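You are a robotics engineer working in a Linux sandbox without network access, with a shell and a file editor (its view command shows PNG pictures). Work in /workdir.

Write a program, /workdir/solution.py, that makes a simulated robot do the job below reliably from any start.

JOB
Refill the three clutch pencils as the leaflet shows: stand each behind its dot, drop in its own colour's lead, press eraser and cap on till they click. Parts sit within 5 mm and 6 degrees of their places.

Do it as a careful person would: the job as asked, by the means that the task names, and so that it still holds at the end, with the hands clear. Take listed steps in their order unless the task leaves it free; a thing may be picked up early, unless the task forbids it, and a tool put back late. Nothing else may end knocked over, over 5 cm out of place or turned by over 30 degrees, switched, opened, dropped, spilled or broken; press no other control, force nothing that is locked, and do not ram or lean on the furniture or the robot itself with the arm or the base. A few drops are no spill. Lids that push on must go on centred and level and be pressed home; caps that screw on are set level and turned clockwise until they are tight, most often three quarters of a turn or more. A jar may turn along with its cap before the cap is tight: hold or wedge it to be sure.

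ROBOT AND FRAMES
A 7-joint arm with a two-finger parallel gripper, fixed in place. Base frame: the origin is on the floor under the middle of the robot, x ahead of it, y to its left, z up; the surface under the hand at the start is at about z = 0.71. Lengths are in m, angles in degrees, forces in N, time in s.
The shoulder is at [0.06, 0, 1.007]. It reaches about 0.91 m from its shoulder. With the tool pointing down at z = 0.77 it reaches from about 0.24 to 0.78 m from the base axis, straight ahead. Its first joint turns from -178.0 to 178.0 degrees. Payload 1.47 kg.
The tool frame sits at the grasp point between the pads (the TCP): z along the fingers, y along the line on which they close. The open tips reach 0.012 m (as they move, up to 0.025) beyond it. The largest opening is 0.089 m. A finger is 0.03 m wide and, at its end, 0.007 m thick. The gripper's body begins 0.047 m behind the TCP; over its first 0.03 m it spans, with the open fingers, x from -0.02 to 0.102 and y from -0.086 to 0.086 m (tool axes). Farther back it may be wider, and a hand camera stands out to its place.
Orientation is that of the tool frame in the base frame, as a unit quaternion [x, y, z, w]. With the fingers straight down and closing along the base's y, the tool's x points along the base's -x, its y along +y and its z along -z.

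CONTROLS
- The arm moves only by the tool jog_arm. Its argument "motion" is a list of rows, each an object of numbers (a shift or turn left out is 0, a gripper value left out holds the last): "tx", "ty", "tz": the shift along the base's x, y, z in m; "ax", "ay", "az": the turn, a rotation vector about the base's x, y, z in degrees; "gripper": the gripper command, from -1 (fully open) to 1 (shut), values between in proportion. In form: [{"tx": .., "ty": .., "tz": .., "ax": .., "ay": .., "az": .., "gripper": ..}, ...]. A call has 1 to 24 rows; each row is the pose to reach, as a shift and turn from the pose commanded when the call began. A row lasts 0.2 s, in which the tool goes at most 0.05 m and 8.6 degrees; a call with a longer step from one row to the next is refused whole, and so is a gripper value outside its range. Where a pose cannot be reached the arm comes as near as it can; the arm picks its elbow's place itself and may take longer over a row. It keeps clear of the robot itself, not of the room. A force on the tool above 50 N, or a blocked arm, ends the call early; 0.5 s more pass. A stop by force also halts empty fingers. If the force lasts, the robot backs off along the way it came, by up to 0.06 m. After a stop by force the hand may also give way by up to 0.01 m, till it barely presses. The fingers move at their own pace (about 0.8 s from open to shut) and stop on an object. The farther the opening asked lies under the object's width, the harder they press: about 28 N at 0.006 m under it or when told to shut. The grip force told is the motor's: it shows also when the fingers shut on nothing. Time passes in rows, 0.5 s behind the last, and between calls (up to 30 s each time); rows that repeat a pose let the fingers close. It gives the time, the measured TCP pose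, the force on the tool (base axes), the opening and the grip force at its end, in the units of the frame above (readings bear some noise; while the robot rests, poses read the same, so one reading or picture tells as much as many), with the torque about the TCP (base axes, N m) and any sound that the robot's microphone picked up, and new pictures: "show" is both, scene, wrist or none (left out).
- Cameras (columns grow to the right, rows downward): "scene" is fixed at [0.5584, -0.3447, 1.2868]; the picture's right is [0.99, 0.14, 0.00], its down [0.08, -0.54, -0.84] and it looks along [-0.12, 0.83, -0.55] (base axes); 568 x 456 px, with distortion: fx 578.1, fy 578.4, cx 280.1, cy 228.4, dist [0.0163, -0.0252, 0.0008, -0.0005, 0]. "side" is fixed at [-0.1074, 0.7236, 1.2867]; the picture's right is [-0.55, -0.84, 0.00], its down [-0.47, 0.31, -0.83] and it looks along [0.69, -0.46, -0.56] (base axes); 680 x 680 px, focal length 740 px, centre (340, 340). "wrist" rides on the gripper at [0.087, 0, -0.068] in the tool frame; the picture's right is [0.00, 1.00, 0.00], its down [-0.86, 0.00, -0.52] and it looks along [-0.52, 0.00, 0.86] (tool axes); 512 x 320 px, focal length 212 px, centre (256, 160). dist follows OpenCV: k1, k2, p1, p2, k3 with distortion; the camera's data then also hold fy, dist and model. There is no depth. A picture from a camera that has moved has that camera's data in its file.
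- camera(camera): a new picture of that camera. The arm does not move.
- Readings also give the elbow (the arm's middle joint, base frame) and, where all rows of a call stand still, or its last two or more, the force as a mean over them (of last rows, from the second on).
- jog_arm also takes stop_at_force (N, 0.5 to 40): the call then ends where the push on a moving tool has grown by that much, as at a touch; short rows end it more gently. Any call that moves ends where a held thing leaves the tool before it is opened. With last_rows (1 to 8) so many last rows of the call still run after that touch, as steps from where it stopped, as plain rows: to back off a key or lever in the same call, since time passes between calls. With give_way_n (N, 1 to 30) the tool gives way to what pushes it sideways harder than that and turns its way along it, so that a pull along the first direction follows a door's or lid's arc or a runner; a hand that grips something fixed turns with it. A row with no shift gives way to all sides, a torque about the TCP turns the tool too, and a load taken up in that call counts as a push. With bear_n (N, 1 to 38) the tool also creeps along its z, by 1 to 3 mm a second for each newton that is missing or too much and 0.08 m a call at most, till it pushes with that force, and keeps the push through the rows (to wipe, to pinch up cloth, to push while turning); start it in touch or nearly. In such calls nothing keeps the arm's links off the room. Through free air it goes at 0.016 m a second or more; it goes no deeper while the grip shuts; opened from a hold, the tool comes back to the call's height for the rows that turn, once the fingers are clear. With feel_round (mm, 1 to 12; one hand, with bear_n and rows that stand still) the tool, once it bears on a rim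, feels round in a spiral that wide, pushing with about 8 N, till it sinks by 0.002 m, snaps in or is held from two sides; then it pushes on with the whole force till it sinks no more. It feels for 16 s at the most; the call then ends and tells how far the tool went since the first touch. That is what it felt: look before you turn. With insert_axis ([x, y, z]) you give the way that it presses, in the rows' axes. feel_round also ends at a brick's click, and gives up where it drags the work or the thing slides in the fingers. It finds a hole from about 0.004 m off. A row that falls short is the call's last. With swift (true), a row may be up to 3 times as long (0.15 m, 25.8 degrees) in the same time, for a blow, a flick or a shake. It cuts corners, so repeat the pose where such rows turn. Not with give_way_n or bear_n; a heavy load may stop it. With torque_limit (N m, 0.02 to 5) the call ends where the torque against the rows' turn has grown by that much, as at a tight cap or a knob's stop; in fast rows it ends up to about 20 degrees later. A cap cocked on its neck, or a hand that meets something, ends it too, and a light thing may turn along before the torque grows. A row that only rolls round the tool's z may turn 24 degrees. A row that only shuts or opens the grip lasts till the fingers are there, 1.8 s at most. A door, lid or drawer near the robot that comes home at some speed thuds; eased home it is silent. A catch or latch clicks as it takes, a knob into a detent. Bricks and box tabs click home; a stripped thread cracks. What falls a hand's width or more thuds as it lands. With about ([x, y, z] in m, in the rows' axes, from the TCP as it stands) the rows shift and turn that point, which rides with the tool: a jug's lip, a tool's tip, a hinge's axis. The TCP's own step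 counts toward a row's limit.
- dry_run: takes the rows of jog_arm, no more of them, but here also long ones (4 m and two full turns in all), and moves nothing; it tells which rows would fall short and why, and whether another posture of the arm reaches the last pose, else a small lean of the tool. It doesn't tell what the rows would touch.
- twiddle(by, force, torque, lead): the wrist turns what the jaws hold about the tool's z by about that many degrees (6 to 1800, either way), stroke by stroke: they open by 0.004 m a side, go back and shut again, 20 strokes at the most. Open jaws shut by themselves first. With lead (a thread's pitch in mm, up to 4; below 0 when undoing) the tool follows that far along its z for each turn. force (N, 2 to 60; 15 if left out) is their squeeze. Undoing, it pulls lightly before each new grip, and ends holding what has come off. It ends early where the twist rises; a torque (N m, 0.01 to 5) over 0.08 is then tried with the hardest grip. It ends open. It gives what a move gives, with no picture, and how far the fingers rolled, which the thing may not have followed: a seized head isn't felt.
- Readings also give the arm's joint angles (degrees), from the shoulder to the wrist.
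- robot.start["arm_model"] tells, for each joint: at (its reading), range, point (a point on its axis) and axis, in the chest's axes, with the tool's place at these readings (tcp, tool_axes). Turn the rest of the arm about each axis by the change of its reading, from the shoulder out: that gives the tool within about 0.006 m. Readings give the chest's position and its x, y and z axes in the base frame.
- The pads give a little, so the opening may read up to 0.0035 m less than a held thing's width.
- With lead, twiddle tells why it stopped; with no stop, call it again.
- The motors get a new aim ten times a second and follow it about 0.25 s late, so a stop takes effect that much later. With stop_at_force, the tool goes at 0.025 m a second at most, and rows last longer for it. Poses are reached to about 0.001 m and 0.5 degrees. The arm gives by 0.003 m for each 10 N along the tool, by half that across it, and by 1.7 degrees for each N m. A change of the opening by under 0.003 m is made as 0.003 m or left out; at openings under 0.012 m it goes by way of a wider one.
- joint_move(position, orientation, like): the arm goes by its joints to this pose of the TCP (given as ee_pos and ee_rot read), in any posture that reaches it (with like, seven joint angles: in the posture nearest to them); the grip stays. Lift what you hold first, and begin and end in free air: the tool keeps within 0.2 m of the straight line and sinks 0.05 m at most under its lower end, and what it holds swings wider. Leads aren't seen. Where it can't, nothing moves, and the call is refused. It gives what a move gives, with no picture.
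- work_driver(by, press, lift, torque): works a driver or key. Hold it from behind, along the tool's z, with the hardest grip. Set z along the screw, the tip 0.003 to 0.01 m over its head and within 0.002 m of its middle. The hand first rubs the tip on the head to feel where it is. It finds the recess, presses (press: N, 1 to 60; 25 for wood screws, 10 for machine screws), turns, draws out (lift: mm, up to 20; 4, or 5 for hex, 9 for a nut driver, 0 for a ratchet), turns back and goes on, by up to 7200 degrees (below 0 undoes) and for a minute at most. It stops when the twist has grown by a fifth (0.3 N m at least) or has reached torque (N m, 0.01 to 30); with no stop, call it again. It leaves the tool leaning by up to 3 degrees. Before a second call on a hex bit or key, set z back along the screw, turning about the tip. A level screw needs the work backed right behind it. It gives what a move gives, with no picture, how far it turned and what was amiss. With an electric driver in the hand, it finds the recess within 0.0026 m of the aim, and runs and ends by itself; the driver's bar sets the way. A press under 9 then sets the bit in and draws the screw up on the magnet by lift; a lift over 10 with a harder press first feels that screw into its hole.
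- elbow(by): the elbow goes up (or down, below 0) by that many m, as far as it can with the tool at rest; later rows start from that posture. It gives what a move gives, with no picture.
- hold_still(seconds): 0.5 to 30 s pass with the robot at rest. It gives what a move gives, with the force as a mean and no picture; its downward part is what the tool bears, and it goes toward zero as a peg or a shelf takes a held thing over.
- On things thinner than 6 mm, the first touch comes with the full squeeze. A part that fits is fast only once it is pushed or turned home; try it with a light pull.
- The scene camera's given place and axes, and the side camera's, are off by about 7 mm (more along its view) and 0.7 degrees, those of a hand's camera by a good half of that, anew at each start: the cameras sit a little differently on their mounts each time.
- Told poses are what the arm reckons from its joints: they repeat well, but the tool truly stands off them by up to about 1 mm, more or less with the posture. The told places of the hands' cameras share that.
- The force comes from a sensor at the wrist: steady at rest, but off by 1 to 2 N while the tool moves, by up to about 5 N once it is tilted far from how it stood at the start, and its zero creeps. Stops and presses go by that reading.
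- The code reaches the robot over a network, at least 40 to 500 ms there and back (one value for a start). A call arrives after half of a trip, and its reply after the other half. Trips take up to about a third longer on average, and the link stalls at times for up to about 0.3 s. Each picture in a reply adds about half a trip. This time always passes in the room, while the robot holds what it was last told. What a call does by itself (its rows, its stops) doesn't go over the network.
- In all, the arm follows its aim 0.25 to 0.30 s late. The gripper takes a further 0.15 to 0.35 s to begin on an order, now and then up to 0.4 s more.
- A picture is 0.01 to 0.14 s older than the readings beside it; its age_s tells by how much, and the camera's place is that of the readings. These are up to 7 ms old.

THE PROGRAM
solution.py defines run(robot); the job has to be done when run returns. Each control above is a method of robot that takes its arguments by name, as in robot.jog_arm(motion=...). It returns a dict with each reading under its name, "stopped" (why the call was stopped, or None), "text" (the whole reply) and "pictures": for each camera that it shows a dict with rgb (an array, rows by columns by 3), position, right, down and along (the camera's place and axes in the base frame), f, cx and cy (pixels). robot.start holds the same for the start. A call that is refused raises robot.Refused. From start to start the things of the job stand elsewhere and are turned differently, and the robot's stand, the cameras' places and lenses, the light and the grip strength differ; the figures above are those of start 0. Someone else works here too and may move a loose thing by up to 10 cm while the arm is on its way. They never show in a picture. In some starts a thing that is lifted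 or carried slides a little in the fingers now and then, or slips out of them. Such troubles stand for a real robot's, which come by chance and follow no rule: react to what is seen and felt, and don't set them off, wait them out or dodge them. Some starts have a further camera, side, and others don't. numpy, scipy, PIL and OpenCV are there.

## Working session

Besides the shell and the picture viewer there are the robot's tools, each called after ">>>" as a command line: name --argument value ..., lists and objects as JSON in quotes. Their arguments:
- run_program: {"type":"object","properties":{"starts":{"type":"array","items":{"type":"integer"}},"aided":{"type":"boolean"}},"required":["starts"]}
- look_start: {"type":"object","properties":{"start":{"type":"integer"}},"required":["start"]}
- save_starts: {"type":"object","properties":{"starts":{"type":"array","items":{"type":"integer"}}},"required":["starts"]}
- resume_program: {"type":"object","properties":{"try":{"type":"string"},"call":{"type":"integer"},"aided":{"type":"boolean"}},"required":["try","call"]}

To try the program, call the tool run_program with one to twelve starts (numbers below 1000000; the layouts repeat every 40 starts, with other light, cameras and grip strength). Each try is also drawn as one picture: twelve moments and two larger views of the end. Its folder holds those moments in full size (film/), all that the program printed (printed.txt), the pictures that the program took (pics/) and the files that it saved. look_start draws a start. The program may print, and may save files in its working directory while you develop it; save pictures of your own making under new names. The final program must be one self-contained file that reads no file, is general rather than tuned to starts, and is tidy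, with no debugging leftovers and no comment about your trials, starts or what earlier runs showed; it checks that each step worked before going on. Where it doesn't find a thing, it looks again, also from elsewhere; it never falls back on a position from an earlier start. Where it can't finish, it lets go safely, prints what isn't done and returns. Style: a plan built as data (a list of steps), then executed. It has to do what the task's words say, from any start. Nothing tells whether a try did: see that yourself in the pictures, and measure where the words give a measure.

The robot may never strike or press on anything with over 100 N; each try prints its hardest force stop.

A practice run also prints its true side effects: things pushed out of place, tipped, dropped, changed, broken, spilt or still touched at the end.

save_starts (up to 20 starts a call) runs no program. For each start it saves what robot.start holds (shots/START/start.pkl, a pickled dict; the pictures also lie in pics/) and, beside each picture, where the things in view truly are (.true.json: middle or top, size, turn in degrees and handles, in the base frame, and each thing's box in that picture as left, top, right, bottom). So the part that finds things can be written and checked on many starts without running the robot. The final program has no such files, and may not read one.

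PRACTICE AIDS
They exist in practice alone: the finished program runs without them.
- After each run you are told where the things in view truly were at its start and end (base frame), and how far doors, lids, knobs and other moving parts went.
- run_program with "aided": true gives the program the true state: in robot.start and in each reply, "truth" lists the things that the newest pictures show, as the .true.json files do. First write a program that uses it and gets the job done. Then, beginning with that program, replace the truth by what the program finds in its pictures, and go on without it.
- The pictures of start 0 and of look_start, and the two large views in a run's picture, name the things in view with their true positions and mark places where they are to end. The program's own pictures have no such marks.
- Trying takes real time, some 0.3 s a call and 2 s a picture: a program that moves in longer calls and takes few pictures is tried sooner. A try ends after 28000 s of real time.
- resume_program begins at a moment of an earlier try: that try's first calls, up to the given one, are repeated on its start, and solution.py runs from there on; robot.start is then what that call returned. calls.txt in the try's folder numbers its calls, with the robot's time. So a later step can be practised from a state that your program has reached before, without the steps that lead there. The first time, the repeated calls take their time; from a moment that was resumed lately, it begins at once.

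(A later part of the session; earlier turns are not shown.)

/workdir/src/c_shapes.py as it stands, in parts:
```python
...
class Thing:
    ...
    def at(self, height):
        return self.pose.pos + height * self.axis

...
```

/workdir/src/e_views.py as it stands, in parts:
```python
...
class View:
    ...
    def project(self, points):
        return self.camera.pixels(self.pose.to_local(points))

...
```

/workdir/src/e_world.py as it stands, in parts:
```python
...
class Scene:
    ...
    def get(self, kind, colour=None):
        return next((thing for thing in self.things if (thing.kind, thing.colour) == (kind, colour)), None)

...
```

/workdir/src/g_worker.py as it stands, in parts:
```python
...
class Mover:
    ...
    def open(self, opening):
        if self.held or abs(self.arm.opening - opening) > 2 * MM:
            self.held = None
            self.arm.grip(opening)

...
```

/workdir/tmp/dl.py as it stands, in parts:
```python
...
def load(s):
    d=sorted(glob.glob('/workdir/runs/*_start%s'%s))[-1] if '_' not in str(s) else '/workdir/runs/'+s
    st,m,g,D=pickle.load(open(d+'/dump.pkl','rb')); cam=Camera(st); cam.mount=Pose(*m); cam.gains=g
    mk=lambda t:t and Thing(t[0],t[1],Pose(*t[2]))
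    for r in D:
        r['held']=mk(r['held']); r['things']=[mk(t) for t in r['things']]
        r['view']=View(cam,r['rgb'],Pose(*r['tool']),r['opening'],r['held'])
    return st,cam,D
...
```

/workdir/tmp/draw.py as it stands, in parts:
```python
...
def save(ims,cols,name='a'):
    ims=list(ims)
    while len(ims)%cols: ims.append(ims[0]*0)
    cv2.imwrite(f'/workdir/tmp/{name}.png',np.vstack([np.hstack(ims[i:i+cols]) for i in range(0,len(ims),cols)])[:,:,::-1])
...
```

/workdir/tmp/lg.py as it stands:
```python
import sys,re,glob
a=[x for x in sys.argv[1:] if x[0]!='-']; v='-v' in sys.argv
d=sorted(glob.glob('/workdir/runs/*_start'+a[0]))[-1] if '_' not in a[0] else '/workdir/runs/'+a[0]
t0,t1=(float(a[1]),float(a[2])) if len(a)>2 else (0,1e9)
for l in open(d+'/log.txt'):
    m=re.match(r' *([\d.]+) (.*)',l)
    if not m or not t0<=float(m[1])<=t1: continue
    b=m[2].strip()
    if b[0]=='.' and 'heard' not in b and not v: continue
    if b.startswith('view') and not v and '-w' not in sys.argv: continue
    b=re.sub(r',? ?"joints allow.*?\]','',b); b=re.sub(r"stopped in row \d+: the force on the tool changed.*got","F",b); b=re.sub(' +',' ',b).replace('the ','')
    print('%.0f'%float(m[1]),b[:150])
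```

```bash
cd /workdir && sed -n 1,330p src/g_worker.py
```

```text
from f_planner import *


# --------------------------------------------------------------------------- moving and looking

class Slipped(Trouble):
    """The part has left the fingers."""

    def __init__(self, part):
        super().__init__(f"{part} slipped out of the fingers")
        self.part = part


class Blocked(Trouble):
    """The hand didn't get to a station."""


class Missing(Trouble):
    """No search has shown the part."""


class Mover:
    """Takes the hand, and the part in it, from station to station."""

    def __init__(self, robot):
        self.arm, self.camera, self.scene = Arm(robot), Camera(robot.start), Scene()
        self.planner = Planner(robot.start, self.camera, self.scene)
        self.held, self.last_seen = None, {}

    @property
    def load(self):
        """The held part, in the world."""
        return self.held.posed(self.arm.pose.carrying(self.held.pose))

    @property
    def cloud(self):
        return self.planner.cloud(self.arm.opening, self.held)

    def check_hold(self):
        if self.held and self.arm.opening < 2 * MM:
            lost, self.held = self.load, None
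            self.last_seen[lost.kind, lost.colour] = lost.middle
            raise Slipped(lost)

    def move(self, pose, step=0.03, stop_at_force=None):
        stopped = self.arm.move(pose, step, stop_at_force)
        self.check_hold()
        return stopped

    def open(self, opening):
        if self.held or abs(self.arm.opening - opening) > 2 * MM:
            self.held = None
            self.arm.grip(opening)

    def rise(self):
        above = self.planner.above(self.arm.pose, self.cloud)
        if above.pos[2] > self.arm.pose.pos[2] + 0.04:
            self.move(self.arm.pose.shifted(UP * 0.03), 0.01)
        if above.pos[2] > self.arm.pose.pos[2] + 3 * MM:
            self.move(above)

    def give_up(self, station, why):
        self.planner.shunned.append(station.pose)
        raise Blocked(why)

    def swing(self, pose, posture):
        """One leg of a route; in short pieces where the robot finds no way for the whole of it."""
        if not self.arm.swing(pose, posture):
            postures = np.linspace(self.arm.joints, posture, 6)[1:]
            for piece, like in zip(self.planner.kinematics.forward(postures)[2][:-1] + [pose], postures):
                if not self.arm.swing(piece, like):
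                    self.move(piece)
                self.check_hold()
        self.check_hold()

    def travel(self, station):
        """Goes up, and over to the pose above the station."""
        self.rise()
        way = self.planner.route(self.arm.joints, station.posture, self.cloud)
        for posture in way:
            self.swing(station.above if posture is way[-1] else self.planner.kinematics.forward(posture)[2][0], posture)
        miss = self.arm.pose.seeing(station.above)
        if length(miss.pos) > 0.01 or length(turn_vector(miss.rot)) > 5:
            self.give_up(station, "the arm found no way there")

    def lower(self, station, pose, step=0.03):
        """Goes through free air to a pose near the station."""
        if length(pose.pos - self.arm.pose.pos) > MM:
            self.move(pose, step, 8)
        if length(pose.pos - self.arm.pose.pos) > 2.5 * MM:
            log("  short by", (pose.pos - self.arm.pose.pos) * 1000)  # dev
            self.give_up(station, "the hand met something or fell short")

    def shoot(self):
        rgb = self.arm.picture()
        self.check_hold()
        view = View(self.camera, rgb, self.arm.pose, self.arm.opening, self.held)
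        dump(sys._getframe(1).f_code.co_name, view, self.scene.things, self.held)  # dev
        return view

    def shoot_from(self, stations):
        """Pictures from those of the stations that the hand gets to."""
        views = []
        for station in filter(None, stations):
            try:
                self.travel(station)
                self.open(WIDE_OPEN)
                self.lower(station, station.pose)
                views.append(self.shoot())
            except Trouble:
                log("  no view:", sys.exc_info()[1])  # dev
                self.rise()
        return views

    def look(self, target, distance, angles, floor=0.02):
        """Pictures of the target from about those bearings (0 is from beyond it) and elevations."""
        outward = self.planner.outward(target)
        return self.shoot_from(self.planner.viewpoint(target, outward + side, height, distance, floor)
                               for side, height in angles)

    def look_round(self, target, turned=0):
        return self.look(np.r_[target[:2], self.scene.table + 0.03], 0.26,
                         ((110 + turned, 60), (180 + turned, 80), (-110 + turned, 60)), 0.12)

    def sweep(self, bearings, reach=0.45):
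        """Pictures from high above the table."""
        foot = self.planner.kinematics.shoulder * [1, 1, 0]
        poses = [pose_with(self.camera.mount.pos, foot + heading(b) * reach + UP * (self.scene.table + 0.45), hand_axes(b, 40))
                 for b in bearings]
        return self.shoot_from(self.planner.station(pose, WIDE_OPEN)[1] for pose in poses)


# --------------------------------------------------------------------------- finding things

class Finder(Mover):
    """Keeps the scene up to date."""

    SWEEPS = ((45, 75, 15), (60, 30, 0, 90), (105, -15, -45))

    def __init__(self, robot):
        super().__init__(robot)
        self.clearings, self.parked = [], None

    def find_fixtures(self):
        """Finds the stand, the leaflet and the rack from above; gives the views."""
        views = []
        for bearings in self.SWEEPS:
            views += self.sweep(bearings)
            found = {kind: bool(views) and self.scene.find_fixture(kind, views) for kind in ("stand", "leaflet", "rack")}
            if all(found.values()):
                break
        if not (found["stand"] and found["rack"]):
            raise Trouble("the stand or the rack isn't to be seen")
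        return views

    def survey(self):
        scene = self.scene
        scene.things = []
        sweeps, stand = self.find_fixtures(), scene.get("stand")
        close = self.look(stand.at(0.056), 0.2, ((180, 60), (110, 55), (40, 70), (0, 90), (-40, 70), (-110, 55)), 0.115)
        exact, miss = calibrate(self.camera, sweeps + close, stand)
        log("calibrated", miss, (self.camera.mount.pos - self.camera.told_mount.pos) * 1000, exact.pose.pos * 1000)  # dev
        sweeps, close = ([View(self.camera, v.raw, v.tool, v.opening) for v in views] for views in (sweeps, close))
        stand.pose, scene.table = exact.pose, exact.pose.pos[2]
        if miss > 0.6 or not scene.read_dots(close):
            raise Trouble("the stand's dots aren't clear")
        scene.find_fixture("leaflet", sweeps)
        views = sweeps + self.look_round(scene.get("rack").pose.pos)
        scene.find_fixture("rack", views)
        for colour in COLOURS:
            scene.find_loose("pencil", colour, views)
        scene.add_rest()
        for kind, colour in list(product(("lead", "cap"), COLOURS)) + [("eraser", None)]:
            scene.find_parts(kind, colour, views)
        self.clearings = scene.clearings(views)

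    def search(self, kind, colour, effort):
        """Looks anew for a part: where it was last, then all over the table and from other sides."""
        log("  search", kind, colour, effort)  # dev
        places = [self.last_seen.get((kind, colour), self.scene.get("rack").pose.pos)]
        if effort:
            places += [thing.pose.pos for thing in self.scene.things if thing.kind in ("stand", "rack", "rest")]
        views = self.sweep(self.SWEEPS[min(effort, 2) - 1]) if effort else []
        for place in places:
            views += self.look_round(place, 45 * effort)
        self.scene.find_parts(kind, colour, views)

    def confirm(self, part):
        """Whether a part is there, by close pictures where it is small or out of its holder."""
        if LENGTH[part.kind] > 0.04 and part.middle[2] > self.scene.ground(part.middle) + 0.015:
            return True
        along = bearing(part.axis) - self.planner.outward(part.middle) if part.lying else 0
        if part.kind == "cap" and part.lying:
            views = self.look(part.middle, 0.12, ((along, 42), (along + 180, 42)))
        else:
            views = self.look(part.middle, 0.12 + LENGTH[part.kind], [(along + side, 70 if part.lying else 50) for side in (90, -90)])
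        return bool(views) and self.scene.examine(part, views, part.axis * (part is self.parked))

    def miss(self, part):
        self.last_seen[part.kind, part.colour] = part.middle
        self.scene.forget(part)

    def locate(self, kind, colour):
        for effort in range(4):
            for part in self.scene.loose(kind, colour):
                if self.confirm(part):
                    return part
                self.miss(part)
            if effort < 3:
                self.search(kind, colour, effort)
        raise Missing(f"no {colour or 'further'} {kind} is to be seen")


# --------------------------------------------------------------------------- taking things and laying them down

NUDGED = Slack((2.5, 2.5, 0.3), (1, 1, 5))
STANDING = Slack((0.7, 0.7, 0.5), (2, 2, 0))


def following(pose, old, new):
    """The hand's pose, shifted and turned about the vertical as the part has been."""
    height = (pose.to_world((0, 0, 0.02)) - old.pose.pos) @ old.axis
    spin = turn(UP, bearing(new.axis) - bearing(old.axis)) if old.lying else np.eye(3)
    return Pose(new.at(height) + spin @ (pose.pos - old.at(height)), spin @ pose.rot)


def between_pads(held, opening):
    """The part as the closing fingers have set it: in the middle, and square to them."""
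    lengthwise = LENGTH[held.kind] < 0.04 and opening > (LENGTH[held.kind] + 2 * RADIUS[held.kind]) / 2
    axis = held.axis * ([0, 1, 0] if lengthwise else [1, 0, 1])
    height = LENGTH[held.kind] / 2 if lengthwise else np.clip(((0, 0, 0.02) - held.pose.pos) @ held.axis, 0, LENGTH[held.kind])
    rot = shortest_turn(held.axis, axis) @ held.pose.rot
    return held.posed(pose_with((0, 0, height), held.at(height) * [1, 0, 1], rot))


class Handler(Finder):
    """Picks parts up, by way of a clear spot where they lie awkwardly."""

    def last_look(self, part, station):
        """Hovers over the part; gives the pose for taking it as it lies now."""
        hover = station.pose.shifted(UP * 0.03)
        roomy = self.planner.room(hover, self.planner.cloud(0.04), [part]) > 0
        self.open(max(0.04 * roomy, station.opening))
        self.lower(station, hover)
        views, others = [self.shoot()], self.scene.without(part)
        if not views[0].sees(part.middle[None], views[0].depth(others))[0]:
            log("  last look blind")  # dev
            return station.pose
        near, share = fit(part, views, others, NUDGED, (6, 4, 3, 2))
        merit = 0.3 * share + 0.7 * likeness(near, views, others)
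        log("  last look", share, merit, (near.middle - part.middle) * 1000, wrap(bearing(near.axis) - bearing(part.axis)) * part.lying)  # dev
        if merit < 0.3 or length(near.middle - part.middle) > 5 * MM:
            self.miss(part)
            raise Trouble(f"{part} isn't where it was")
        pose, part.pose = following(station.pose, part, near), near.pose
        return pose

    def pick(self, part, station):
        self.travel(station)
        pose = self.last_look(part, station)
        self.open(station.opening)
        self.lower(station, pose.shifted(UP * 0.016))
        self.lower(station, pose.shifted(UP * 0.004), 0.002)
        ground = self.scene.ground(part.middle)
        if pose.to_world(self.cloud)[:, 2].min() < ground + 1.2 * MM:
            touched = self.move(pose.shifted(UP * -0.003), MM, 2.5)
            error = touched * (pose.to_world(self.cloud)[:, 2].min() - ground + self.arm.pose.pos[2] - pose.pos[2])
            log("  touch", touched, error * 1000, (self.arm.pose.pos - pose.pos) * 1000)  # dev
            if error > 2 * MM:
                self.give_up(station, f"the fingers came down on something beside {part}")
            part.pose = part.pose.shifted(UP * error)
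        else:
            self.lower(station, pose, MM)
        self.arm.grip(0.0)
        log("  gripped", part, self.arm.opening * 1000, (self.arm.pose.pos - pose.pos) * 1000)  # dev
        if self.arm.opening < 2 * RADIUS[part.kind] - 3.7 * MM:
            self.open(station.opening)
            raise Trouble(f"the fingers missed {part}")
        self.held = between_pads(part.posed(self.arm.pose.seeing(part.pose)), self.arm.opening)
        self.scene.forget(part)
        self.rise()

    def park(self):
        """Lays the held part down on bare table."""
        station = self.planner.parking(self.held, self.arm.opening, self.clearings)
        if not station:
            raise Trouble(f"there is no room to lay {self.held} down")
        log("  park at", station.pose.pos * 1000)  # dev
        self.travel(station)
        self.move(station.pose.shifted(UP * 0.008), 0.005, 5)
        if not self.move(station.pose.shifted(UP * -0.006), MM, 2.5):
            self.give_up(station, "there is no table under the hand")
        part = self.load
        self.open(station.opening)
        middle = np.r_[part.middle[:2], self.scene.table + RADIUS[part.kind]]
        self.parked = part.posed(lying_pose(part.kind, middle, bearing(part.axis)))
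        self.scene.things.insert(0, self.parked)
        self.rise()

    def fetch(self, kind, colour, seat, ignore):
        """Takes a part so that it can be set in at the seat."""
        for _ in range(3):
            part = self.locate(kind, colour)
            fitting = self.planner.fitting_grasp(part, seat, ignore)
            station = fitting or self.planner.spare_grasp(part)
            if not station:
                self.scene.things = self.scene.without(part) + [part]
                raise Trouble(f"the fingers have no room at {part}")
            log("  grasp", part, "fitting" if fitting else "spare", "lean %.0f" % upright_lean(part.posed(station.pose.seeing(part.pose))), station.opening * 1000, station.posture.round())  # dev
            self.pick(part, station)
            if fitting and abs(self.held.axis[1]) < 0.5:
                return
            self.park()
        raise Trouble(f"{part} can't be taken the right way round")


# --------------------------------------------------------------------------- putting the pencils together

@dataclass
class Joint:
    """How a part goes in: from what depth on it has entered, how deep it is taken, and how far off it still enters."""
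    entered: float
    depth: float
    play: float


JOINTS = {"pencil": Joint(15 * MM, 44 * MM, 2.5 * MM), "lead": Joint(10 * MM, 38 * MM, 2 * MM),
          "eraser": Joint(3.5 * MM, 6 * MM, 1.2 * MM), "cap": Joint(6 * MM, 24 * MM, 1.5 * MM)}
# Where to try for the opening, in steps of the play: toward the camera, which sees depth worst, and across.
TRIES = ((0, 0), (1, 0), (-1, 0), (0, 1), (0, -1), (2, 0), (-2, 0), (1.3, 1.3), (-1.3, -1.3), (1.3, -1.3), (-1.3, 1.3))
```

```bash
cd /workdir && sed -n 331,600p src/g_worker.py; cat src/h_plan.py src/devlog.py
```

```text
PRESSES = (5, 10, 17, 25, 33, 40)
# A held part's ends tell most about its pose; its width, a doubtful sign of its distance, counts in a second round.
HOLD_TRUSTS = ((0.003, 0.3), (1.0, 1.0))


class Fitter(Handler):
    """Brings parts into their places."""

    def __init__(self, robot):
        super().__init__(robot)
        self.pencils, self.target, self.stand_in_doubt = {}, None, False

    def mouth(self, kind, hole):
        """The middle of the opening that a part of the kind goes into; for a cap, of the eraser's top."""
        if kind == "pencil":
            return self.scene.on_stand(hole)
        return self.pencils[hole].top + UP * (kind == "cap") * (LENGTH["eraser"] - JOINTS["eraser"].depth)

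    def seat(self, kind, hole):
        return self.mouth(kind, hole) - UP * JOINTS[kind].depth

    def stack(self, hole):
        """The parts that are already in or on the pencil's place."""
        return [thing for thing in self.scene.fitted if length((thing.middle - self.scene.on_stand(hole))[:2]) < 0.02]

    def find_stand_again(self):
        """Sets the pose of the stand, and of all that is in it, by new pictures."""
        old = self.scene.get("stand")
        if not self.scene.find_fixture("stand", self.sweep(self.SWEEPS[0]) + self.look_round(old.pose.pos)):
            raise Trouble("the stand isn't to be seen")
        stand = self.scene.get("stand")
        stand.pose = fit(stand, self.look_round(stand.pose.pos, 45), [], ON_TABLE, (4, 3, 2))[0].pose
        log("  stand moved", (stand.pose.pos - old.pose.pos) * 1000)  # dev
        for thing in self.scene.fitted:
            thing.pose = stand.pose.carrying(old.pose.seeing(thing.pose))
        self.stand_in_doubt = False

    def hovers(self, station, mouth):
        """A pose over the opening, two for pictures beside that, and whether these show the opening past the hand."""
        _, aside, ahead = station.pose.rot.T
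        points, blank, blind = np.array([mouth, mouth - UP * 0.015]), np.zeros(self.camera.rays.shape), None
        for back, height in product((0, 0.03, 0.06, 0.1), (0.012, 0.02, 0.03, 0.045, 0.07)):
            over = station.pose.shifted(UP * (JOINTS[self.held.kind].depth + height))
            sides = [over.shifted(way * 0.022 * aside - back * ahead) for way in (1, -1)]
            if all(self.planner.room(pose, self.cloud) > 2 * MM for pose in sides + [over]):
                views = [View(self.camera, blank, side, self.arm.opening, self.held) for side in sides]
                if all(view.sees(points, view.depth([])).all() for view in views):
                    log("  hover", back * 1000, height * 1000)  # dev
                    return over, sides, True
                blind = blind or (over, sides, False)
        return blind or self.give_up(station, "the hand has no room over the opening")

    def settle_hold(self, views, trust):
        """Sets the pose of the held part, which may have slid between the pads, by the views."""
        held = Thing(self.held.kind, self.held.colour or "any", self.held.pose)
        pads = held.at(((0, 0, 0.02) - held.pose.pos) @ held.axis)
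        frame = np.column_stack([np.cross((0, 1, 0), held.axis), (0, 1, 0), held.axis])
        near, share = fit(held, [view.from_tool() for view in views], [], Slack((0.7, 0.4, 2), (0.4, 2, 0), frame),
                          (12, 8, 5, 3, 2), pads, trust)
        log("  in hand", share, "tip", (near.pose.pos - held.pose.pos) @ frame * 1000, "lean", upright_lean(near) - upright_lean(held))  # dev
        if share > 0.3:
            self.held = self.held.posed(near.pose)

    def aim(self, station, hole, trust):
        """Sets the pose of the held part and the target under it, by pictures from either side."""
        self.target, views = self.mouth(self.held.kind, hole), []
        over, sides, shown = self.hovers(station, self.target)
        for side in sides:
            self.lower(station, side)
            views.append(self.shoot())
        self.settle_hold(views, trust)
        if shown:
            base = self.scene.get("stand") if self.held.kind == "pencil" else self.pencils[hole]
            near, share = fit(base, views, self.scene.without(base), STANDING, pivot=base.at(0.022))
            shift = near.pose.to_world(base.pose.to_local(self.target)) - self.target
            log("  base", share, "moved", shift * 1000, "off hole", (self.target + shift - self.scene.on_stand(hole)) * 1000)  # dev
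            if share < 0.2 or length(shift) > 6 * MM:
                self.stand_in_doubt = True
                raise Trouble(f"{base} isn't where it was")
            self.target = self.target + shift * (share > 0.45)
        self.lower(station, over)

    def depth(self):
        """How far the lower end of the held part is under the target."""
        return self.target[2] - self.load.pose.pos[2]

    def at_depth(self, depth):
        return self.arm.pose.shifted(UP * (self.depth() - depth))

    def tap(self, station):
        """Feels for the opening with the lower end of the held part; tells whether that has gone in."""
        joint, side = JOINTS[self.held.kind], bearing(np.cross(station.pose.rot[:, 1], -UP))
        rot, clear, clicks = hand_axes(side, upright_lean(self.held)), 3 * MM + joint.play, self.arm.clicks
        for toward, aside in TRIES:
            spot = self.target + joint.play * (toward * heading(side) + aside * heading(side + 90))
            pose = pose_with(self.held.pose.pos, spot, rot)
            self.move(pose.shifted(UP * clear), 0.004, 4)
            self.move(pose.shifted(UP * -(joint.entered + 2 * MM)), MM, 2.5)
            log("  tap", toward, aside, "depth", self.depth() * 1000, "off", (self.load.pose.pos - spot)[:2] * 1000)  # dev
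            if self.depth() > joint.entered or self.arm.clicks > clicks:
                return True
            clear = max(clear, 3 * MM - self.depth())
            self.move(self.at_depth(-clear), 0.004)
        return False

    def enter(self, hole):
        """Brings the lower end of the held part into its opening."""
        rounds = list(HOLD_TRUSTS)
        for _ in range(5):
            station = rounds and self.planner.setting(self.held, self.seat(self.held.kind, hole), self.stack(hole))[1]
            if not station:
                break
            log("  setting", station.posture.round(), "side %.0f" % bearing(np.cross(station.pose.rot[:, 1], -UP)))  # dev
            try:
                self.travel(station)
                self.aim(station, hole, rounds[0])
            except Blocked:
                log("  blocked:", sys.exc_info()[1])  # dev
                continue
            if self.tap(station):
                return
            self.planner.shunned.append(station.pose)
            rounds.pop(0)
        if not rounds:
            self.stand_in_doubt = True
            self.held = self.held.reversed() if self.held.kind == "cap" else self.held
        raise Trouble(f"{self.held} doesn't go in")

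    def put_in(self, kind, colour, hole, finish):
        """Fetches a part, enters it, finishes the stroke and lets go; a part that slips out in its opening is left there."""
        if self.stand_in_doubt:
            self.find_stand_again()
        self.fetch(kind, colour, self.seat(kind, hole), self.stack(hole))
        try:
            self.enter(hole)
            finish()
            part = self.load
            log("  released at depth", self.depth() * 1000)  # dev
        except Slipped as slip:
            part, off = slip.part, slip.part.pose.pos - self.mouth(kind, hole)
            if off[2] > -MM or length(off[:2]) > 3 * MM + JOINTS[kind].play:
                raise
        self.open(2 * RADIUS[kind] + 12 * MM)
        return part

    def press(self, home, clicks):
        """Pushes ever harder toward the pose till there has been a further click, or nothing is under the hand."""
        for force in PRESSES:
            if self.arm.clicks > clicks or not self.move(home.shifted(UP * -(5 + 0.4 * force) * MM), MM, force):
                break
            log("  press", force, (self.arm.pose.pos - home.pos) * 1000)  # dev

    def push_from_above(self, top, clicks):
        """Presses on the point with the shut fingertips."""
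        poses = [(0.0, pose_with((0, 0, fingertip(0)), top, hand_axes(side, 0))) for side in range(0, 360, 15)]
        stack = [thing for thing in self.scene.things if thing.distance(top[None]) < 0.015]
        station = cheapest(poses, lambda pose: self.planner.station(pose, 0.0, None, stack))[1]
        if not station:
            raise Trouble("the fingers have no room to press")
        self.travel(station)
        self.open(0.0)
        self.move(station.pose.shifted(UP * 0.025), 0.01, 3)
        self.press(station.pose, clicks)

    def seen_in_place(self, part, views):
        """The part as the views show it about where it should stand, or None."""
        if not views:
            return None
        others = self.scene.without(part)
        near, share = fit(part, views, others, STANDING, pivot=part.at(0.022))
        log("  in place?", part, share, likeness(near, views, others), (near.top - part.top) * 1000)  # dev
        return near if 0.3 * share + 0.7 * likeness(near, views, others) > 0.4 else None


class Worker(Fitter):
    """Does the steps of the plan."""

    def add(self, part):
        self.scene.things.append(part)
        self.scene.fitted.append(part)

    def look_at_top(self, part):
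        return self.look(part.top, 0.17, ((130, 40), (-130, 40))) or self.look_round(part.top)

    def stand_pencil(self, kind, hole):
        def finish():
            self.move(self.at_depth(JOINTS[kind].depth - 4 * MM), 0.003, 5)
            self.move(self.arm.pose.shifted(UP * -0.008), MM, 3)

        self.put_in(kind, self.scene.dots[hole], hole, finish)
        pencil = Thing(kind, self.scene.dots[hole], Pose(self.seat(kind, hole), np.eye(3)))
        self.scene.things.append(pencil)
        views = self.look_at_top(pencil)
        self.scene.forget(pencil)
        self.pencils[hole] = self.seen_in_place(pencil, views)
        if not self.pencils[hole]:
            raise Trouble(f"{pencil} doesn't stand in its hole")
        self.add(self.pencils[hole])

    def drop_lead(self, kind, hole):
        lead = self.put_in(kind, self.scene.dots[hole], hole, lambda: self.move(self.at_depth(JOINTS[kind].depth), 0.002, 3))
        self.move(self.arm.pose.shifted(UP * 0.02), 0.01)
        left = likeness(lead, [self.shoot()], self.scene.things)
        log("  lead left", left)  # dev
        if left > 0.5:
            raise Trouble(f"{lead} sticks out of its pencil")

    def press_on(self, kind, hole):
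        colour, clicks = self.scene.dots[hole] if kind == "cap" else None, self.arm.clicks
        self.put_in(kind, colour, hole, lambda: self.press(self.at_depth(JOINTS[kind].depth), clicks))
        part = Thing(kind, colour, Pose(self.seat(kind, hole), np.eye(3)))
        if self.arm.clicks == clicks:
            self.push_from_above(part.top, clicks)
        if self.arm.clicks == clicks:
            raise Trouble(f"{part} doesn't click")
        self.add(part)

    def look_over(self):
        caps = [thing for thing in self.scene.fitted if thing.kind == "cap"]
        views = [view for cap in caps[:1] for view in self.look_at_top(cap)]
        for cap in caps:
            if not self.seen_in_place(cap, views) and not self.seen_in_place(cap, self.look_at_top(cap)):
                raise Trouble(f"{cap} isn't to be seen on its pencil")

    def tidy_up(self):
        """Lays down what the hand holds, if need be right under it, and takes the hand clear."""
        for _ in range(4):
            try:
                if self.held:
                    self.park()
            except Trouble:
                log("  tidy:", sys.exc_info()[1])  # dev
                continue
        if self.held:
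            self.arm.move(self.arm.pose.shifted(UP * -0.3), 0.005, 3)
            self.last_seen[self.held.kind, self.held.colour] = self.load.middle
            self.open(self.arm.opening + 0.01)
        self.rise()
from g_worker import *


# --------------------------------------------------------------------------- the plan

@dataclass
class Step:
    text: str
    action: object
    kind: str = None
    hole: int = None


# The middle hole comes first, while the hand has room on both sides of it.
HOLES = {1: "middle", 0: "left", 2: "right"}
STAGES = (("stand the {} pencil behind its dot", Worker.stand_pencil, "pencil"),
          ("drop the lead into the {} pencil", Worker.drop_lead, "lead"),
          ("press an eraser into the {} pencil", Worker.press_on, "eraser"),
          ("press the cap onto the {} pencil", Worker.press_on, "cap"))
PLAN = [Step("find the things", Worker.survey),
        *(Step(text.format(name), action, kind, hole) for text, action, kind in STAGES for hole, name in HOLES.items()),
        Step("look the pencils over", Worker.look_over)]
ATTEMPTS = 6


def attempt(worker, step):
    """Does a step, again if need be; tells whether it worked."""
    worker.planner.shunned = []
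    for _ in range(ATTEMPTS):
        log("STEP", step.text, "cpu %.0f" % time.process_time())  # dev
        try:
            step.action(worker, *((step.kind, step.hole) if step.kind else ()))
            return True
        except Trouble as trouble:
            print(f"{step.text}: {trouble}")
            log("TROUBLE", trouble)  # dev
            worker.tidy_up()
            if isinstance(trouble, Missing):
                break
    return False


def run(robot):
    worker, undone = Worker(robot), []
    try:  # dev
        execute(worker, undone)  # dev
    finally:  # dev
        log("END cpu %.0f" % time.process_time()); save_dump(robot.start, worker.camera)  # dev
def execute(worker, undone):  # dev
    for step in PLAN:
        if any(failed.hole in (None, step.hole) for failed in undone) or not attempt(worker, step):
            undone.append(step)
    worker.tidy_up()
    print("Not done: " + "; ".join(step.text for step in undone) if undone else "All three pencils are refilled.")
import sys,time,pickle,os
import numpy as np
np.set_printoptions(suppress=True,precision=1,linewidth=200)
_F=[None]; NOW=[0.0]; DUMP=[]; CALLS=[-1]; TRUTH=[None]
def log(*a):
    if _F[0] is None: _F[0]=open('log.txt' if '/runs/' in os.getcwd() else '/dev/null','w')
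    print('%6.1f'%NOW[0],*['%.2f'%x if isinstance(x,(float,np.floating)) else x for x in a],file=_F[0],flush=True)
    if os.environ.get('V'): print(*a)
def log_reply(r):
    NOW[0]=r['time']; CALLS[0]+=1; TRUTH[0]=r.get('truth')
    odd={k:v for k,v in r.items() if v is not None and k not in ('time','ee_pos','ee_rot','force','moment','opening','gripper_force','joint angles','elbow','chest position','chest axes','text','pictures','arm_model','truth','mean force','stops so far',"joints allow a turn about the tool's z of")}
    st=odd.pop('stopped',None)
    if st and 'by as much as was asked' not in st: odd['stopped']=st[:70]
    log('      !' if odd else '      .',CALLS[0],odd or '','STOP' if st else '','F',np.array(r['force']),'p',np.array(r['ee_pos'])*1000,'op %.1f'%(r['opening']*1000))
def dump(tag,view,things,held=None):
    DUMP.append(dict(tag=tag,truth=TRUTH[0],time=NOW[0],rgb=view.raw,tool=T(view.tool),opening=view.opening,things=[(t.kind,t.colour,T(t.pose)) for t in things],held=held and (held.kind,held.colour,T(held.pose))))
    log('    view',len(DUMP)-1,tag,'call',CALLS[0])
def save_dump(start,camera):
    if '/runs/' in os.getcwd(): pickle.dump((start,T(camera.mount),camera.gains,DUMP),open('dump.pkl','wb'))
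def T(p): return (p.pos,p.rot)
```

>>> run_program --starts '[87,88,89,90]'

```text
start 87: the program ran to its end; ended at 1117 s after 501 calls; force stops 0; side effects: none; picture: runs/021_start87/film.png
truly, at the start (base frame, m): pencil stand middle [0.41, 0.334, 0.738], turned 106.0 degrees; clutch pencil middle [0.208, 0.484, 0.738], turned 135.0 degrees; colour lead middle [0.654, 0.195, 0.769], turned -45.0 degrees; clutch pencil middle [0.242, 0.518, 0.738], turned 135.0 degrees; colour lead middle [0.59, 0.258, 0.769], turned -45.0 degrees; clutch pencil middle [0.174, 0.45, 0.738], turned 135.0 degrees; colour lead middle [0.622, 0.227, 0.769], turned -45.0 degrees; eraser plug middle [0.462, 0.199, 0.714], turned 145.0 degrees; push cap middle [0.583, 0.124, 0.735], turned -45.0 degrees; eraser plug middle [0.631, 0.265, 0.714], turned 26.0 degrees; push cap middle [0.551, 0.156, 0.735], turned -45.0 degrees; eraser plug middle [0.567, 0.082, 0.714], turned 174.0 degrees; push cap middle [0.52, 0.188, 0.735], turned -45.0 degrees; pencil rest middle [0.206, 0.487, 0.723], turned -45.0 degrees; eraser middle [0.261, 0.658, 0.716], turned -30.0 degrees; pencil leaflet middle [0.628, 0.476, 0.843], turned -45.0 degrees
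truly, at the end (base frame, m): pencil stand middle [0.41, 0.334, 0.738], turned 106.0 degrees; clutch pencil middle [0.419, 0.284, 0.785], turned 1.0 degrees; colour lead middle [0.418, 0.285, 0.781], turned -33.0 degrees; clutch pencil middle [0.405, 0.332, 0.785], turned -1.0 degrees; colour lead middle [0.405, 0.332, 0.781], turned -45.0 degrees; clutch pencil middle [0.391, 0.381, 0.785], turned 108.0 degrees; colour lead middle [0.392, 0.38, 0.781], turned -43.0 degrees; eraser plug middle [0.404, 0.332, 0.85], turned -157.0 degrees; push cap middle [0.418, 0.284, 0.848], turned 1.0 degrees; eraser plug middle [0.391, 0.38, 0.85], turned -105.0 degrees; push cap middle [0.404, 0.332, 0.848], turned -135.0 degrees; eraser plug middle [0.418, 0.284, 0.85], turned -102.0 degrees; push cap middle [0.391, 0.38, 0.848], turned -135.0 degrees; refill rack middle [0.586, 0.191, 0.735], turned -45.0 degrees; pencil leaflet middle [0.628, 0.476, 0.843], turned -45.0 degrees; pencil rest middle [0.206, 0.486, 0.723], turned -45.0 degrees
truly, parts that move: top grey drawer slides from 0 (shut) to 400 (open) mm: 0 at the start, 0 to 0 on the way, 0 at the end; remote volume down button slides from 0 (shut) to 2 (open) mm: -0 at the start, -0 to -0 on the way, -0 at the end; remote volume up button slides from 0 (shut) to 2 (open) mm: -0 at the start, -0 to -0 on the way, -0 at the end
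press an eraser into the right pencil: the eraser slipped out of the fingers
All three pencils are refilled.

start 88: the program ran to its end; ended at 1049 s after 453 calls; force stops 0; side effects: none; picture: runs/021_start88/film.png
truly, at the start (base frame, m): pencil stand middle [0.413, 0.354, 0.738], turned -60.0 degrees; clutch pencil middle [0.217, 0.516, 0.738], turned 138.0 degrees; colour lead middle [0.61, 0.214, 0.769], turned -39.0 degrees; clutch pencil middle [0.249, 0.552, 0.738], turned 138.0 degrees; colour lead middle [0.54, 0.271, 0.769], turned -39.0 degrees; clutch pencil middle [0.185, 0.48, 0.738], turned 138.0 degrees; colour lead middle [0.575, 0.242, 0.769], turned -39.0 degrees; eraser plug middle [0.642, 0.225, 0.714], turned 55.0 degrees; push cap middle [0.544, 0.119, 0.728], turned -45.0 degrees; eraser plug middle [0.556, 0.332, 0.714], turned -124.0 degrees; push cap middle [0.511, 0.165, 0.735], turned -39.0 degrees; eraser plug middle [0.578, 0.175, 0.723], turned -39.0 degrees; push cap middle [0.477, 0.193, 0.735], turned -39.0 degrees; pencil leaflet middle [0.581, 0.519, 0.843], turned -45.0 degrees; pencil rest middle [0.215, 0.518, 0.723], turned -42.0 degrees; refill rack middle [0.543, 0.203, 0.735], turned -39.0 degrees
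truly, at the end (base frame, m): pencil stand middle [0.413, 0.354, 0.738], turned -60.0 degrees; clutch pencil middle [0.394, 0.401, 0.785], turned 105.0 degrees; colour lead middle [0.395, 0.4, 0.781], turned -85.0 degrees; clutch pencil middle [0.418, 0.357, 0.785], turned 106.0 degrees; colour lead middle [0.419, 0.356, 0.781], turned -48.0 degrees; clutch pencil middle [0.444, 0.312, 0.785], turned -60.0 degrees; colour lead middle [0.443, 0.312, 0.781], turned -42.0 degrees; eraser plug middle [0.443, 0.313, 0.85], turned 152.0 degrees; push cap middle [0.394, 0.4, 0.848], turned 120.0 degrees; eraser plug middle [0.394, 0.4, 0.85], turned 10.0 degrees; push cap middle [0.419, 0.356, 0.848], turned -114.0 degrees; eraser plug middle [0.419, 0.356, 0.85], turned -99.0 degrees; push cap middle [0.443, 0.313, 0.848], turned -178.0 degrees; refill rack middle [0.543, 0.203, 0.735], turned -39.0 degrees; pencil leaflet middle [0.581, 0.519, 0.843], turned -45.0 degrees; pencil rest middle [0.215, 0.518, 0.723], turned -42.0 degrees
truly, parts that move: remote volume down button slides from 0 (shut) to 2 (open) mm: -0 at the start, -0 to -0 on the way, -0 at the end; top grey drawer slides from 0 (shut) to 400 (open) mm: 0 at the start, 0 to 0 on the way, 0 at the end
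All three pencils are refilled.

start 89: the program ran to its end; ended at 1082 s after 494 calls; force stops 0; side effects: none; picture: runs/021_start89/film.png
truly, at the start (base frame, m): pencil stand middle [0.536, 0.411, 0.738], turned 106.0 degrees; clutch pencil middle [0.343, 0.51, 0.738], turned 150.0 degrees; colour lead middle [0.725, 0.265, 0.769], turned -45.0 degrees; clutch pencil middle [0.367, 0.552, 0.738], turned 150.0 degrees; colour lead middle [0.661, 0.329, 0.769], turned -45.0 degrees; clutch pencil middle [0.319, 0.468, 0.738], turned 150.0 degrees; colour lead middle [0.693, 0.297, 0.769], turned -45.0 degrees; eraser plug middle [0.757, 0.246, 0.714], turned -31.0 degrees; push cap middle [0.654, 0.194, 0.735], turned -45.0 degrees; eraser plug middle [0.713, 0.2, 0.714], turned -120.0 degrees; push cap middle [0.622, 0.226, 0.735], turned -45.0 degrees; eraser plug middle [0.567, 0.211, 0.714], turned -160.0 degrees; push cap middle [0.573, 0.26, 0.728], turned 133.0 degrees; refill rack middle [0.658, 0.262, 0.735], turned -45.0 degrees; pencil rest middle [0.341, 0.512, 0.723], turned -30.0 degrees; pencil leaflet middle [0.659, 0.594, 0.843], turned -51.0 degrees
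truly, at the end (base frame, m): pencil stand middle [0.536, 0.411, 0.738], turned 106.0 degrees; clutch pencil middle [0.545, 0.36, 0.785], turned -45.0 degrees; colour lead middle [0.543, 0.361, 0.781], turned -118.0 degrees; clutch pencil middle [0.53, 0.409, 0.785], turned 134.0 degrees; colour lead middle [0.53, 0.409, 0.782], turned -52.0 degrees; clutch pencil middle [0.516, 0.458, 0.785], turned 134.0 degrees; colour lead middle [0.517, 0.458, 0.781], turned -47.0 degrees; push cap middle [0.544, 0.36, 0.848], turned -45.0 degrees; push cap middle [0.53, 0.409, 0.849], turned -45.0 degrees; eraser plug middle [0.544, 0.36, 0.85], turned 153.0 degrees; push cap middle [0.517, 0.458, 0.848], turned 135.0 degrees; pencil leaflet middle [0.659, 0.594, 0.843], turned -51.0 degrees; refill rack middle [0.657, 0.262, 0.735], turned -45.0 degrees; pencil rest middle [0.341, 0.512, 0.723], turned -30.0 degrees; top grey drawer middle [0.446, 0.503, 0.549], slid to 0.0 (shut 0.0, open 0.4)
truly, parts that move: top grey drawer slides from 0 (shut) to 400 (open) mm: 0 at the start, 0 to 0 on the way, 0 at the end; remote power button slides from 0 (shut) to 2 (open) mm: -0 at the start, -0 to -0 on the way, -0 at the end
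All three pencils are refilled.

start 90: the program ran to its end; ended at 1206 s after 526 calls; force stops 0; side effects: none; picture: runs/021_start90/film.png
truly, at the start (base frame, m): pencil stand middle [0.414, 0.257, 0.738], turned -65.0 degrees; clutch pencil middle [0.268, 0.388, 0.738], turned 133.0 degrees; colour lead middle [0.654, 0.124, 0.769], turned -45.0 degrees; clutch pencil middle [0.303, 0.421, 0.738], turned 133.0 degrees; colour lead middle [0.59, 0.188, 0.769], turned -45.0 degrees; clutch pencil middle [0.233, 0.355, 0.738], turned 133.0 degrees; colour lead middle [0.622, 0.156, 0.769], turned -45.0 degrees; eraser plug middle [0.464, 0.115, 0.714], turned -150.0 degrees; push cap middle [0.583, 0.053, 0.735], turned -45.0 degrees; eraser plug middle [0.664, 0.225, 0.714], turned -37.0 degrees; push cap middle [0.54, 0.096, 0.728], turned 15.0 degrees; eraser plug middle [0.537, 0.052, 0.714], turned -169.0 degrees; push cap middle [0.52, 0.117, 0.735], turned -45.0 degrees; refill rack middle [0.587, 0.12, 0.735], turned -45.0 degrees
truly, at the end (base frame, m): pencil stand middle [0.414, 0.257, 0.738], turned -65.0 degrees; clutch pencil middle [0.399, 0.304, 0.785], turned 14.0 degrees; colour lead middle [0.398, 0.305, 0.781], turned -17.0 degrees; clutch pencil middle [0.421, 0.259, 0.785], turned 2.0 degrees; colour lead middle [0.42, 0.259, 0.781], turned -62.0 degrees; clutch pencil middle [0.442, 0.215, 0.785], turned 16.0 degrees; colour lead middle [0.441, 0.215, 0.782], turned 16.0 degrees; eraser plug middle [0.42, 0.259, 0.85], turned 7.0 degrees; push cap middle [0.398, 0.304, 0.848], turned -16.0 degrees; eraser plug middle [0.398, 0.304, 0.85], turned 9.0 degrees; push cap middle [0.42, 0.259, 0.848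], turned 0.0 degrees; eraser plug middle [0.441, 0.215, 0.85], turned -12.0 degrees; push cap middle [0.441, 0.215, 0.849], turned -75.0 degrees; refill rack middle [0.586, 0.121, 0.735], turned -45.0 degrees; pencil rest middle [0.266, 0.39, 0.723], turned -47.0 degrees; pencil leaflet middle [0.629, 0.447, 0.843], turned -45.0 degrees
truly, parts that move: top grey drawer slides from 0 (shut) to 400 (open) mm: 0 at the start, 0 to 0 on the way, 0 at the end; remote channel button slides from 0 (shut) to 2 (open) mm: -0 at the start, -0 to -0 on the way, -0 at the end; remote power button slides from 0 (shut) to 2 (open) mm: -0 at the start, -0 to -0 on the way, -0 at the end; remote volume up button slides from 0 (shut) to 2 (open) mm: -0 at the start, -0 to -0 on the way, -0 at the end
All three pencils are refilled.
```

```bash
cd /workdir && ls runs | tail -8; ls runs/021_start87 runs/021_start87/pics | head -30; for s in 87 88 89 90; do echo == $s; python3 tmp/lg.py $s | grep -E " tap |TROUBLE|blocked|refused|no view|blind|short by" | awk '{printf "%s | ", $0} END {print ""}' | sed 's/  */ /g' | cut -c1-1500; done; ls tmp/*.png | head -40
```

```text
020_start82
020_start84
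020_start85
020_start86
021_start87
021_start88
021_start89
021_start90
runs/021_start87:
calls.txt
dump.pkl
film
film.png
log.txt
pics
printed.txt
solution.py

runs/021_start87/pics:
000_scene.json
000_scene.png
000_side.json
000_side.png
000_wrist.json
000_wrist.png
002_wrist.json
002_wrist.png
005_wrist.json
005_wrist.png
014_wrist.json
014_wrist.png
018_wrist.json
018_wrist.png
020_wrist.json
020_wrist.png
032_wrist.json
032_wrist.png
035_wrist.json
== 87
6 refused it found no way there; nothing moved [ 42. -41.7 30.9 149.3 41.5 32.5 -30. ] [-17.4 -41.5 30.5 149.5 41.2 31.9 -30. ] | 12 refused it found no way there; nothing moved [ -3.9 -40.8 28.8 149.4 39.6 31.8 -29.2] [-17.4 -41.5 30.5 149.5 41.2 31.9 -30. ] | 24 refused it found no way there; nothing moved [ -2.7 -41.7 30.7 149.6 41.6 32. -30.5] [-32.4 -41.5 30.5 149.5 41.2 31.9 -30. ] | 27 refused it found no way there; nothing moved [-14. -41.5 30.1 149.7 40.9 31.7 -30. ] [-20.5 -41.6 30.6 149.5 41.4 32. -30.2] | 28 refused it found no way there; nothing moved [-16.9 -40.4 27.4 150. 37.4 30.3 -27.6] [-26.5 -41.5 30.5 149.5 41.3 31.9 -30.1] | 30 refused it found no way there; nothing moved [-18.6 -39.1 23.7 150.4 32.3 29. -23.4] [-32.4 -41.5 30.5 149.5 41.2 31.9 -30. ] | 157 tap 0 0 depth 16.92 off [0.9 0.8] | 225 tap 0 0 depth 17.20 off [-0.6 0.7] | 293 tap 0 0 depth -0.49 off [0. 0.1] | 300 tap 1 0 depth 17.15 off [0.2 0.2] | 362 tap 0 0 depth 11.67 off [-0.5 -0.5] | 412 tap 0 0 depth 12.22 off [ 0. -0.1] | 462 tap 0 0 depth 11.78 off [ 0.2 -0. ] | 544 tap 0 0 depth 5.56 off [ 0.3 -0.2] | 699 tap 0 0 depth 4.63 off [0.4 0.6] | 767 TROUBLE eraser slipped out of fingers | 860 tap 0 0 depth 5.96 off [0.5 0.1] | 934 tap 0 0 depth 8.90 off [0.3 0.2] | 1013 tap 0 0 depth 7.84 off [-0.2 -0.2] | 1092 tap 0 0 depth 7.23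 off [ 0.7 -0. ] | 
== 88
7 refused it found no way there; nothing moved [ 42.8 -41.7 30.5 150.1 41.5 31.4 -30.1] [-16.8 -41.4 30.1 150.1 41. 31.3 -30. ] | 13 refused it found no way there; nothing moved [ -3.6 -41. 28.8 150.2 40. 31. -29.7] [-16.8 -41.4 30.1 150.1 41. 31.3 -30. ] | 135 tap 0 0 depth 10.84 off [-0.3 0.3] | 144 tap 1 0 depth 16.29 off [0.2 0.5] | 212 tap 0 0 depth 16.78 off [-0.4 -0.2] | 281 tap 0 0 depth 16.90 off [-0.3 -0.3] | 291 refused it found no way there; nothing moved [ 6.3 15.8 9.8 113.3 51.9 77. 51.5] [ 48.6 -4.8 3.3 131.4 -37.9 50. -84. ] | 348 tap 0 0 depth 11.69 off [-0.7 0. ] | 399 tap 0 0 depth 11.69 off [-0. 0.6] | 448 tap 0 0 depth 12.04 off [ 0.9 -0.1] | 529 tap 0 0 depth 4.53 off [0.1 0.4] | 614 tap 0 0 depth 5.92 off [0.7 0.2] | 768 tap 0 0 depth 5.29 off [-0.1 0.2] | 842 tap 0 0 depth 7.88 off [-0. 0.1] | 930 tap 0 0 depth 7.55 off [ 0.2 -0. ] | 1014 tap 0 0 depth -0.77 off [0.9 0.6] | 1018 tap 1 0 depth -0.99 off [0.1 0.2] | 1024 tap -1 0 depth 7.56 off [ 0.7 -0.1] | 
== 89
118 refused it found no way there; nothing moved [ 76.7 41.6 -3.6 71.5 -34.1 79. 113.6] [ 60.1 40.8 0.9 72.5 -52.4 88.9 -62. ] | 144 tap 0 0 depth 16.83 off [-0.1 -0.1] | 208 tap 0 0 depth 11.95 off [-0.4 0.1] | 216 tap 1 0 depth 16.81 off [0.2 0.6] | 260 refused it found no way there; nothing moved [ 77. 22.9 -0.5 100.2 -37. 73. 122. ] [ 65.8 51.4 -2.8 55.1 -49. 94.9 -66. ] | 288 tap 0 0 depth 17.24 off [0. 0.5] | 346 tap 0 0 depth 11.56 off [ 0.7 -0.9] | 395 tap 0 0 depth 12.10 off [ 0.3 -0.4] | 440 tap 0 0 depth 11.71 off [0.9 0.1] | 574 refused it found no way there; nothing moved [ 66.8 20.4 0.1 110.6 66.8 34.6 -100.4] [ 59.4 53.5 -3.5 52.3 -35.8 95.9 -60. ] | 594 tap 0 0 depth 4.90 off [-0.3 -0. ] | 674 tap 0 0 depth 4.98 off [ 0.4 -0.5] | 830 tap 0 0 depth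 5.41 off [ 0. -0.5] | 897 tap 0 0 depth 8.70 off [-0.1 0.2] | 974 tap 0 0 depth 8.40 off [ 0.6 -0.3] | 1060 tap 0 0 depth 8.08 off [-0. -0.7] | 
== 90
9 refused it found no way there; nothing moved [ 43.6 -41.4 29.8 150.4 41.7 31. -30.8] [-16.9 -41.6 30.4 150.1 41.3 31.5 -30. ] | 14 refused it found no way there; nothing moved [ -3.6 -41.1 29.2 150.2 39.8 31. -29. ] [-16.9 -41.6 30.4 150.1 41.3 31.5 -30. ] | 132 tap 0 0 depth 16.32 off [ 0. -0.] | 199 tap 0 0 depth 17.25 off [ 0.6 -0.3] | 266 tap 0 0 depth 17.51 off [0.1 0.5] | 330 tap 0 0 depth 11.80 off [ 0.2 -0. ] | 377 tap 0 0 depth 11.98 off [ 0.3 -0.2] | 424 tap 0 0 depth 11.20 off [0.2 0.1] | 501 tap 0 0 depth 5.47 off [-0.3 0.2] | 658 tap 0 0 depth 6.09 off [-0. 0.3] | 885 tap 0 0 depth 4.74 off [0.1 0.5] | 1031 tap 0 0 depth 8.47 off [-0.5 -0. ] | 1107 tap 0 0 depth 8.40 off [-0.2 0. ] | 1184 tap 0 0 depth 8.16 off [0.4 0.2] | 
tmp/a.png
tmp/b.png
tmp/e.png
tmp/lay0.png
tmp/lay1.png
tmp/p.png
```

```bash
cd /workdir && cat tmp/dl.py | head -30; python3 - <<'E'
from PIL import Image
import glob
ims=[Image.open(f'runs/021_start{s}/pics/000_scene.png') for s in (87,88,89,90)]
W=Image.new('RGB',(568*2,456*2))
for i,im in enumerate(ims): W.paste(im,((i%2)*568,(i//2)*456))
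W.save('tmp/a.png')
E
```

```text
import sys,glob,pickle; sys.path.insert(0,'/workdir/tmp'); sys.path.insert(0,'/workdir/src')
from draw import *
from h_plan import *
np.set_printoptions(suppress=True,precision=1,linewidth=200)
def load(s):
    d=sorted(glob.glob('/workdir/runs/*_start%s'%s))[-1] if '_' not in str(s) else '/workdir/runs/'+s
    st,m,g,D=pickle.load(open(d+'/dump.pkl','rb')); cam=Camera(st); cam.mount=Pose(*m); cam.gains=g
    mk=lambda t:t and Thing(t[0],t[1],Pose(*t[2]))
    for r in D:
        r['held']=mk(r['held']); r['things']=[mk(t) for t in r['things']]
        r['view']=View(cam,r['rgb'],Pose(*r['tool']),r['opening'],r['held'])
    return st,cam,D
NAME={'pencil':'clutch pencil','lead':'colour lead','eraser':'eraser plug','cap':'push cap'}
def truth(r,t):
    C=[x for x in r['truth'] or [] if x['name']==NAME[t.kind]]
    return min(C,key=lambda x:length(x['centre']-t.middle)) if C else None
```

View /workdir/tmp/a.png

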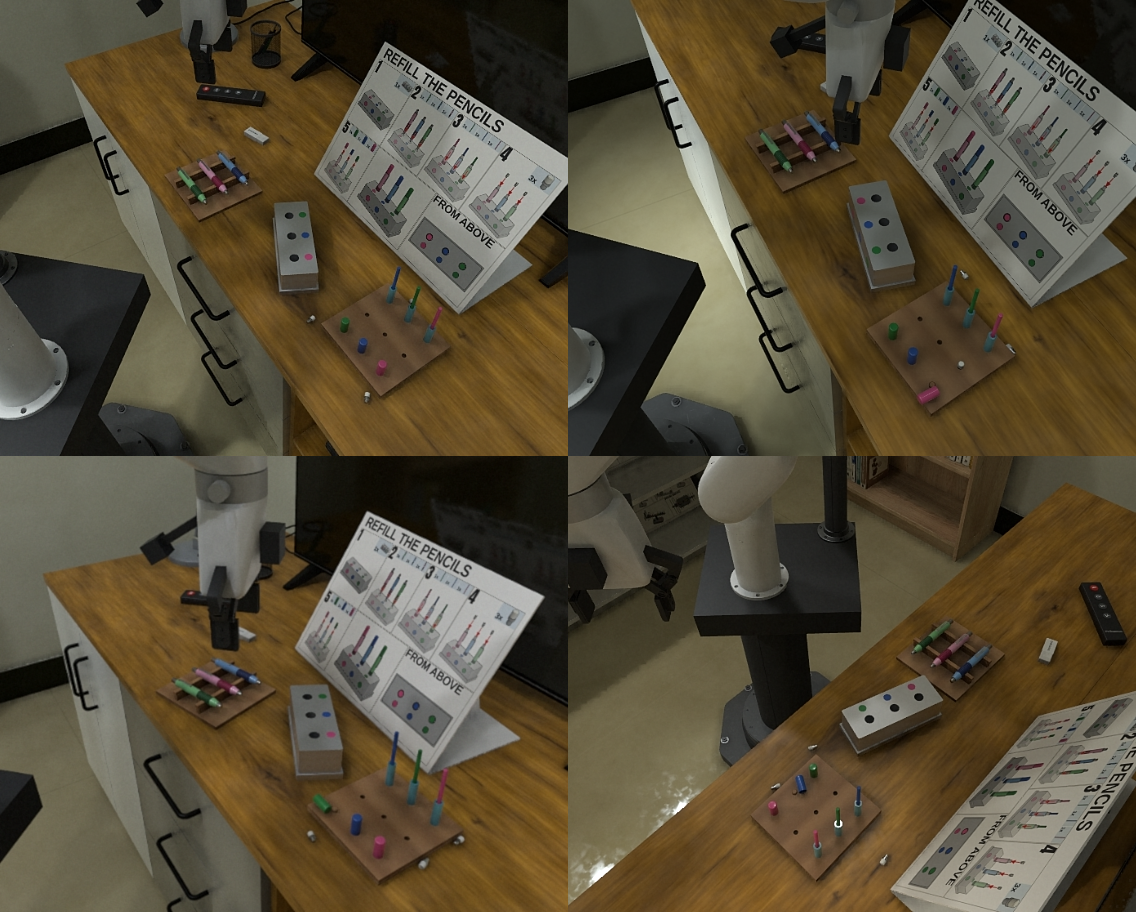

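```bash
cd /workdir && python3 - <<'E'
import sys; sys.path.insert(0,'tmp')
from dl import *
crops=[]
for s in (87,88):
    st,cam,D=load(s)
    for r in D:
        if r['held'] and r['held'].kind=='lead' and r['tag']=='aim':
            v=r['view']; L=v.load[0]
            p=v.project(np.array([L.at(0),L.at(0.05)])); c=p.mean(0).astype(int)
            x0=max(c[0]-20,0); y0=max(int(p[:,1].min())-15,0)
            im=v.raw[y0:y0+110,x0:x0+40]
            im=cv2.resize(im,None,fx=5,fy=5,interpolation=cv2.INTER_CUBIC)
            o=np.zeros((550,200,3),np.uint8); o[:im.shape[0],:im.shape[1]]=im
            crops.append(o)
W=np.hstack(crops[::2]); W=np.clip(W*1.6,0,255).astype(np.uint8)
cv2.imwrite('tmp/a.png',W[...,::-1])
E
python3 - <<'E'
import json,glob
f=glob.glob('/workdir/shots/0/*wrist*.true.json')+glob.glob('/workdir/shots/0/pics/*.true.json')
d=json.load(open(f[0]))
for t in (d if isinstance(d,list) else d.get('things',d)):
    if 'lead' in t['name']: print(t); break
E
```

```text
{'name': 'colour lead', 'centre': [0.72, 0.212, 0.769], 'size': [0.006, 0.006, 0.095], 'yaw': -42.0, 'tilt': 0, 'foot_top_z': [0.721, 0.816], 'box': [202, 276, 209, 301]}
```

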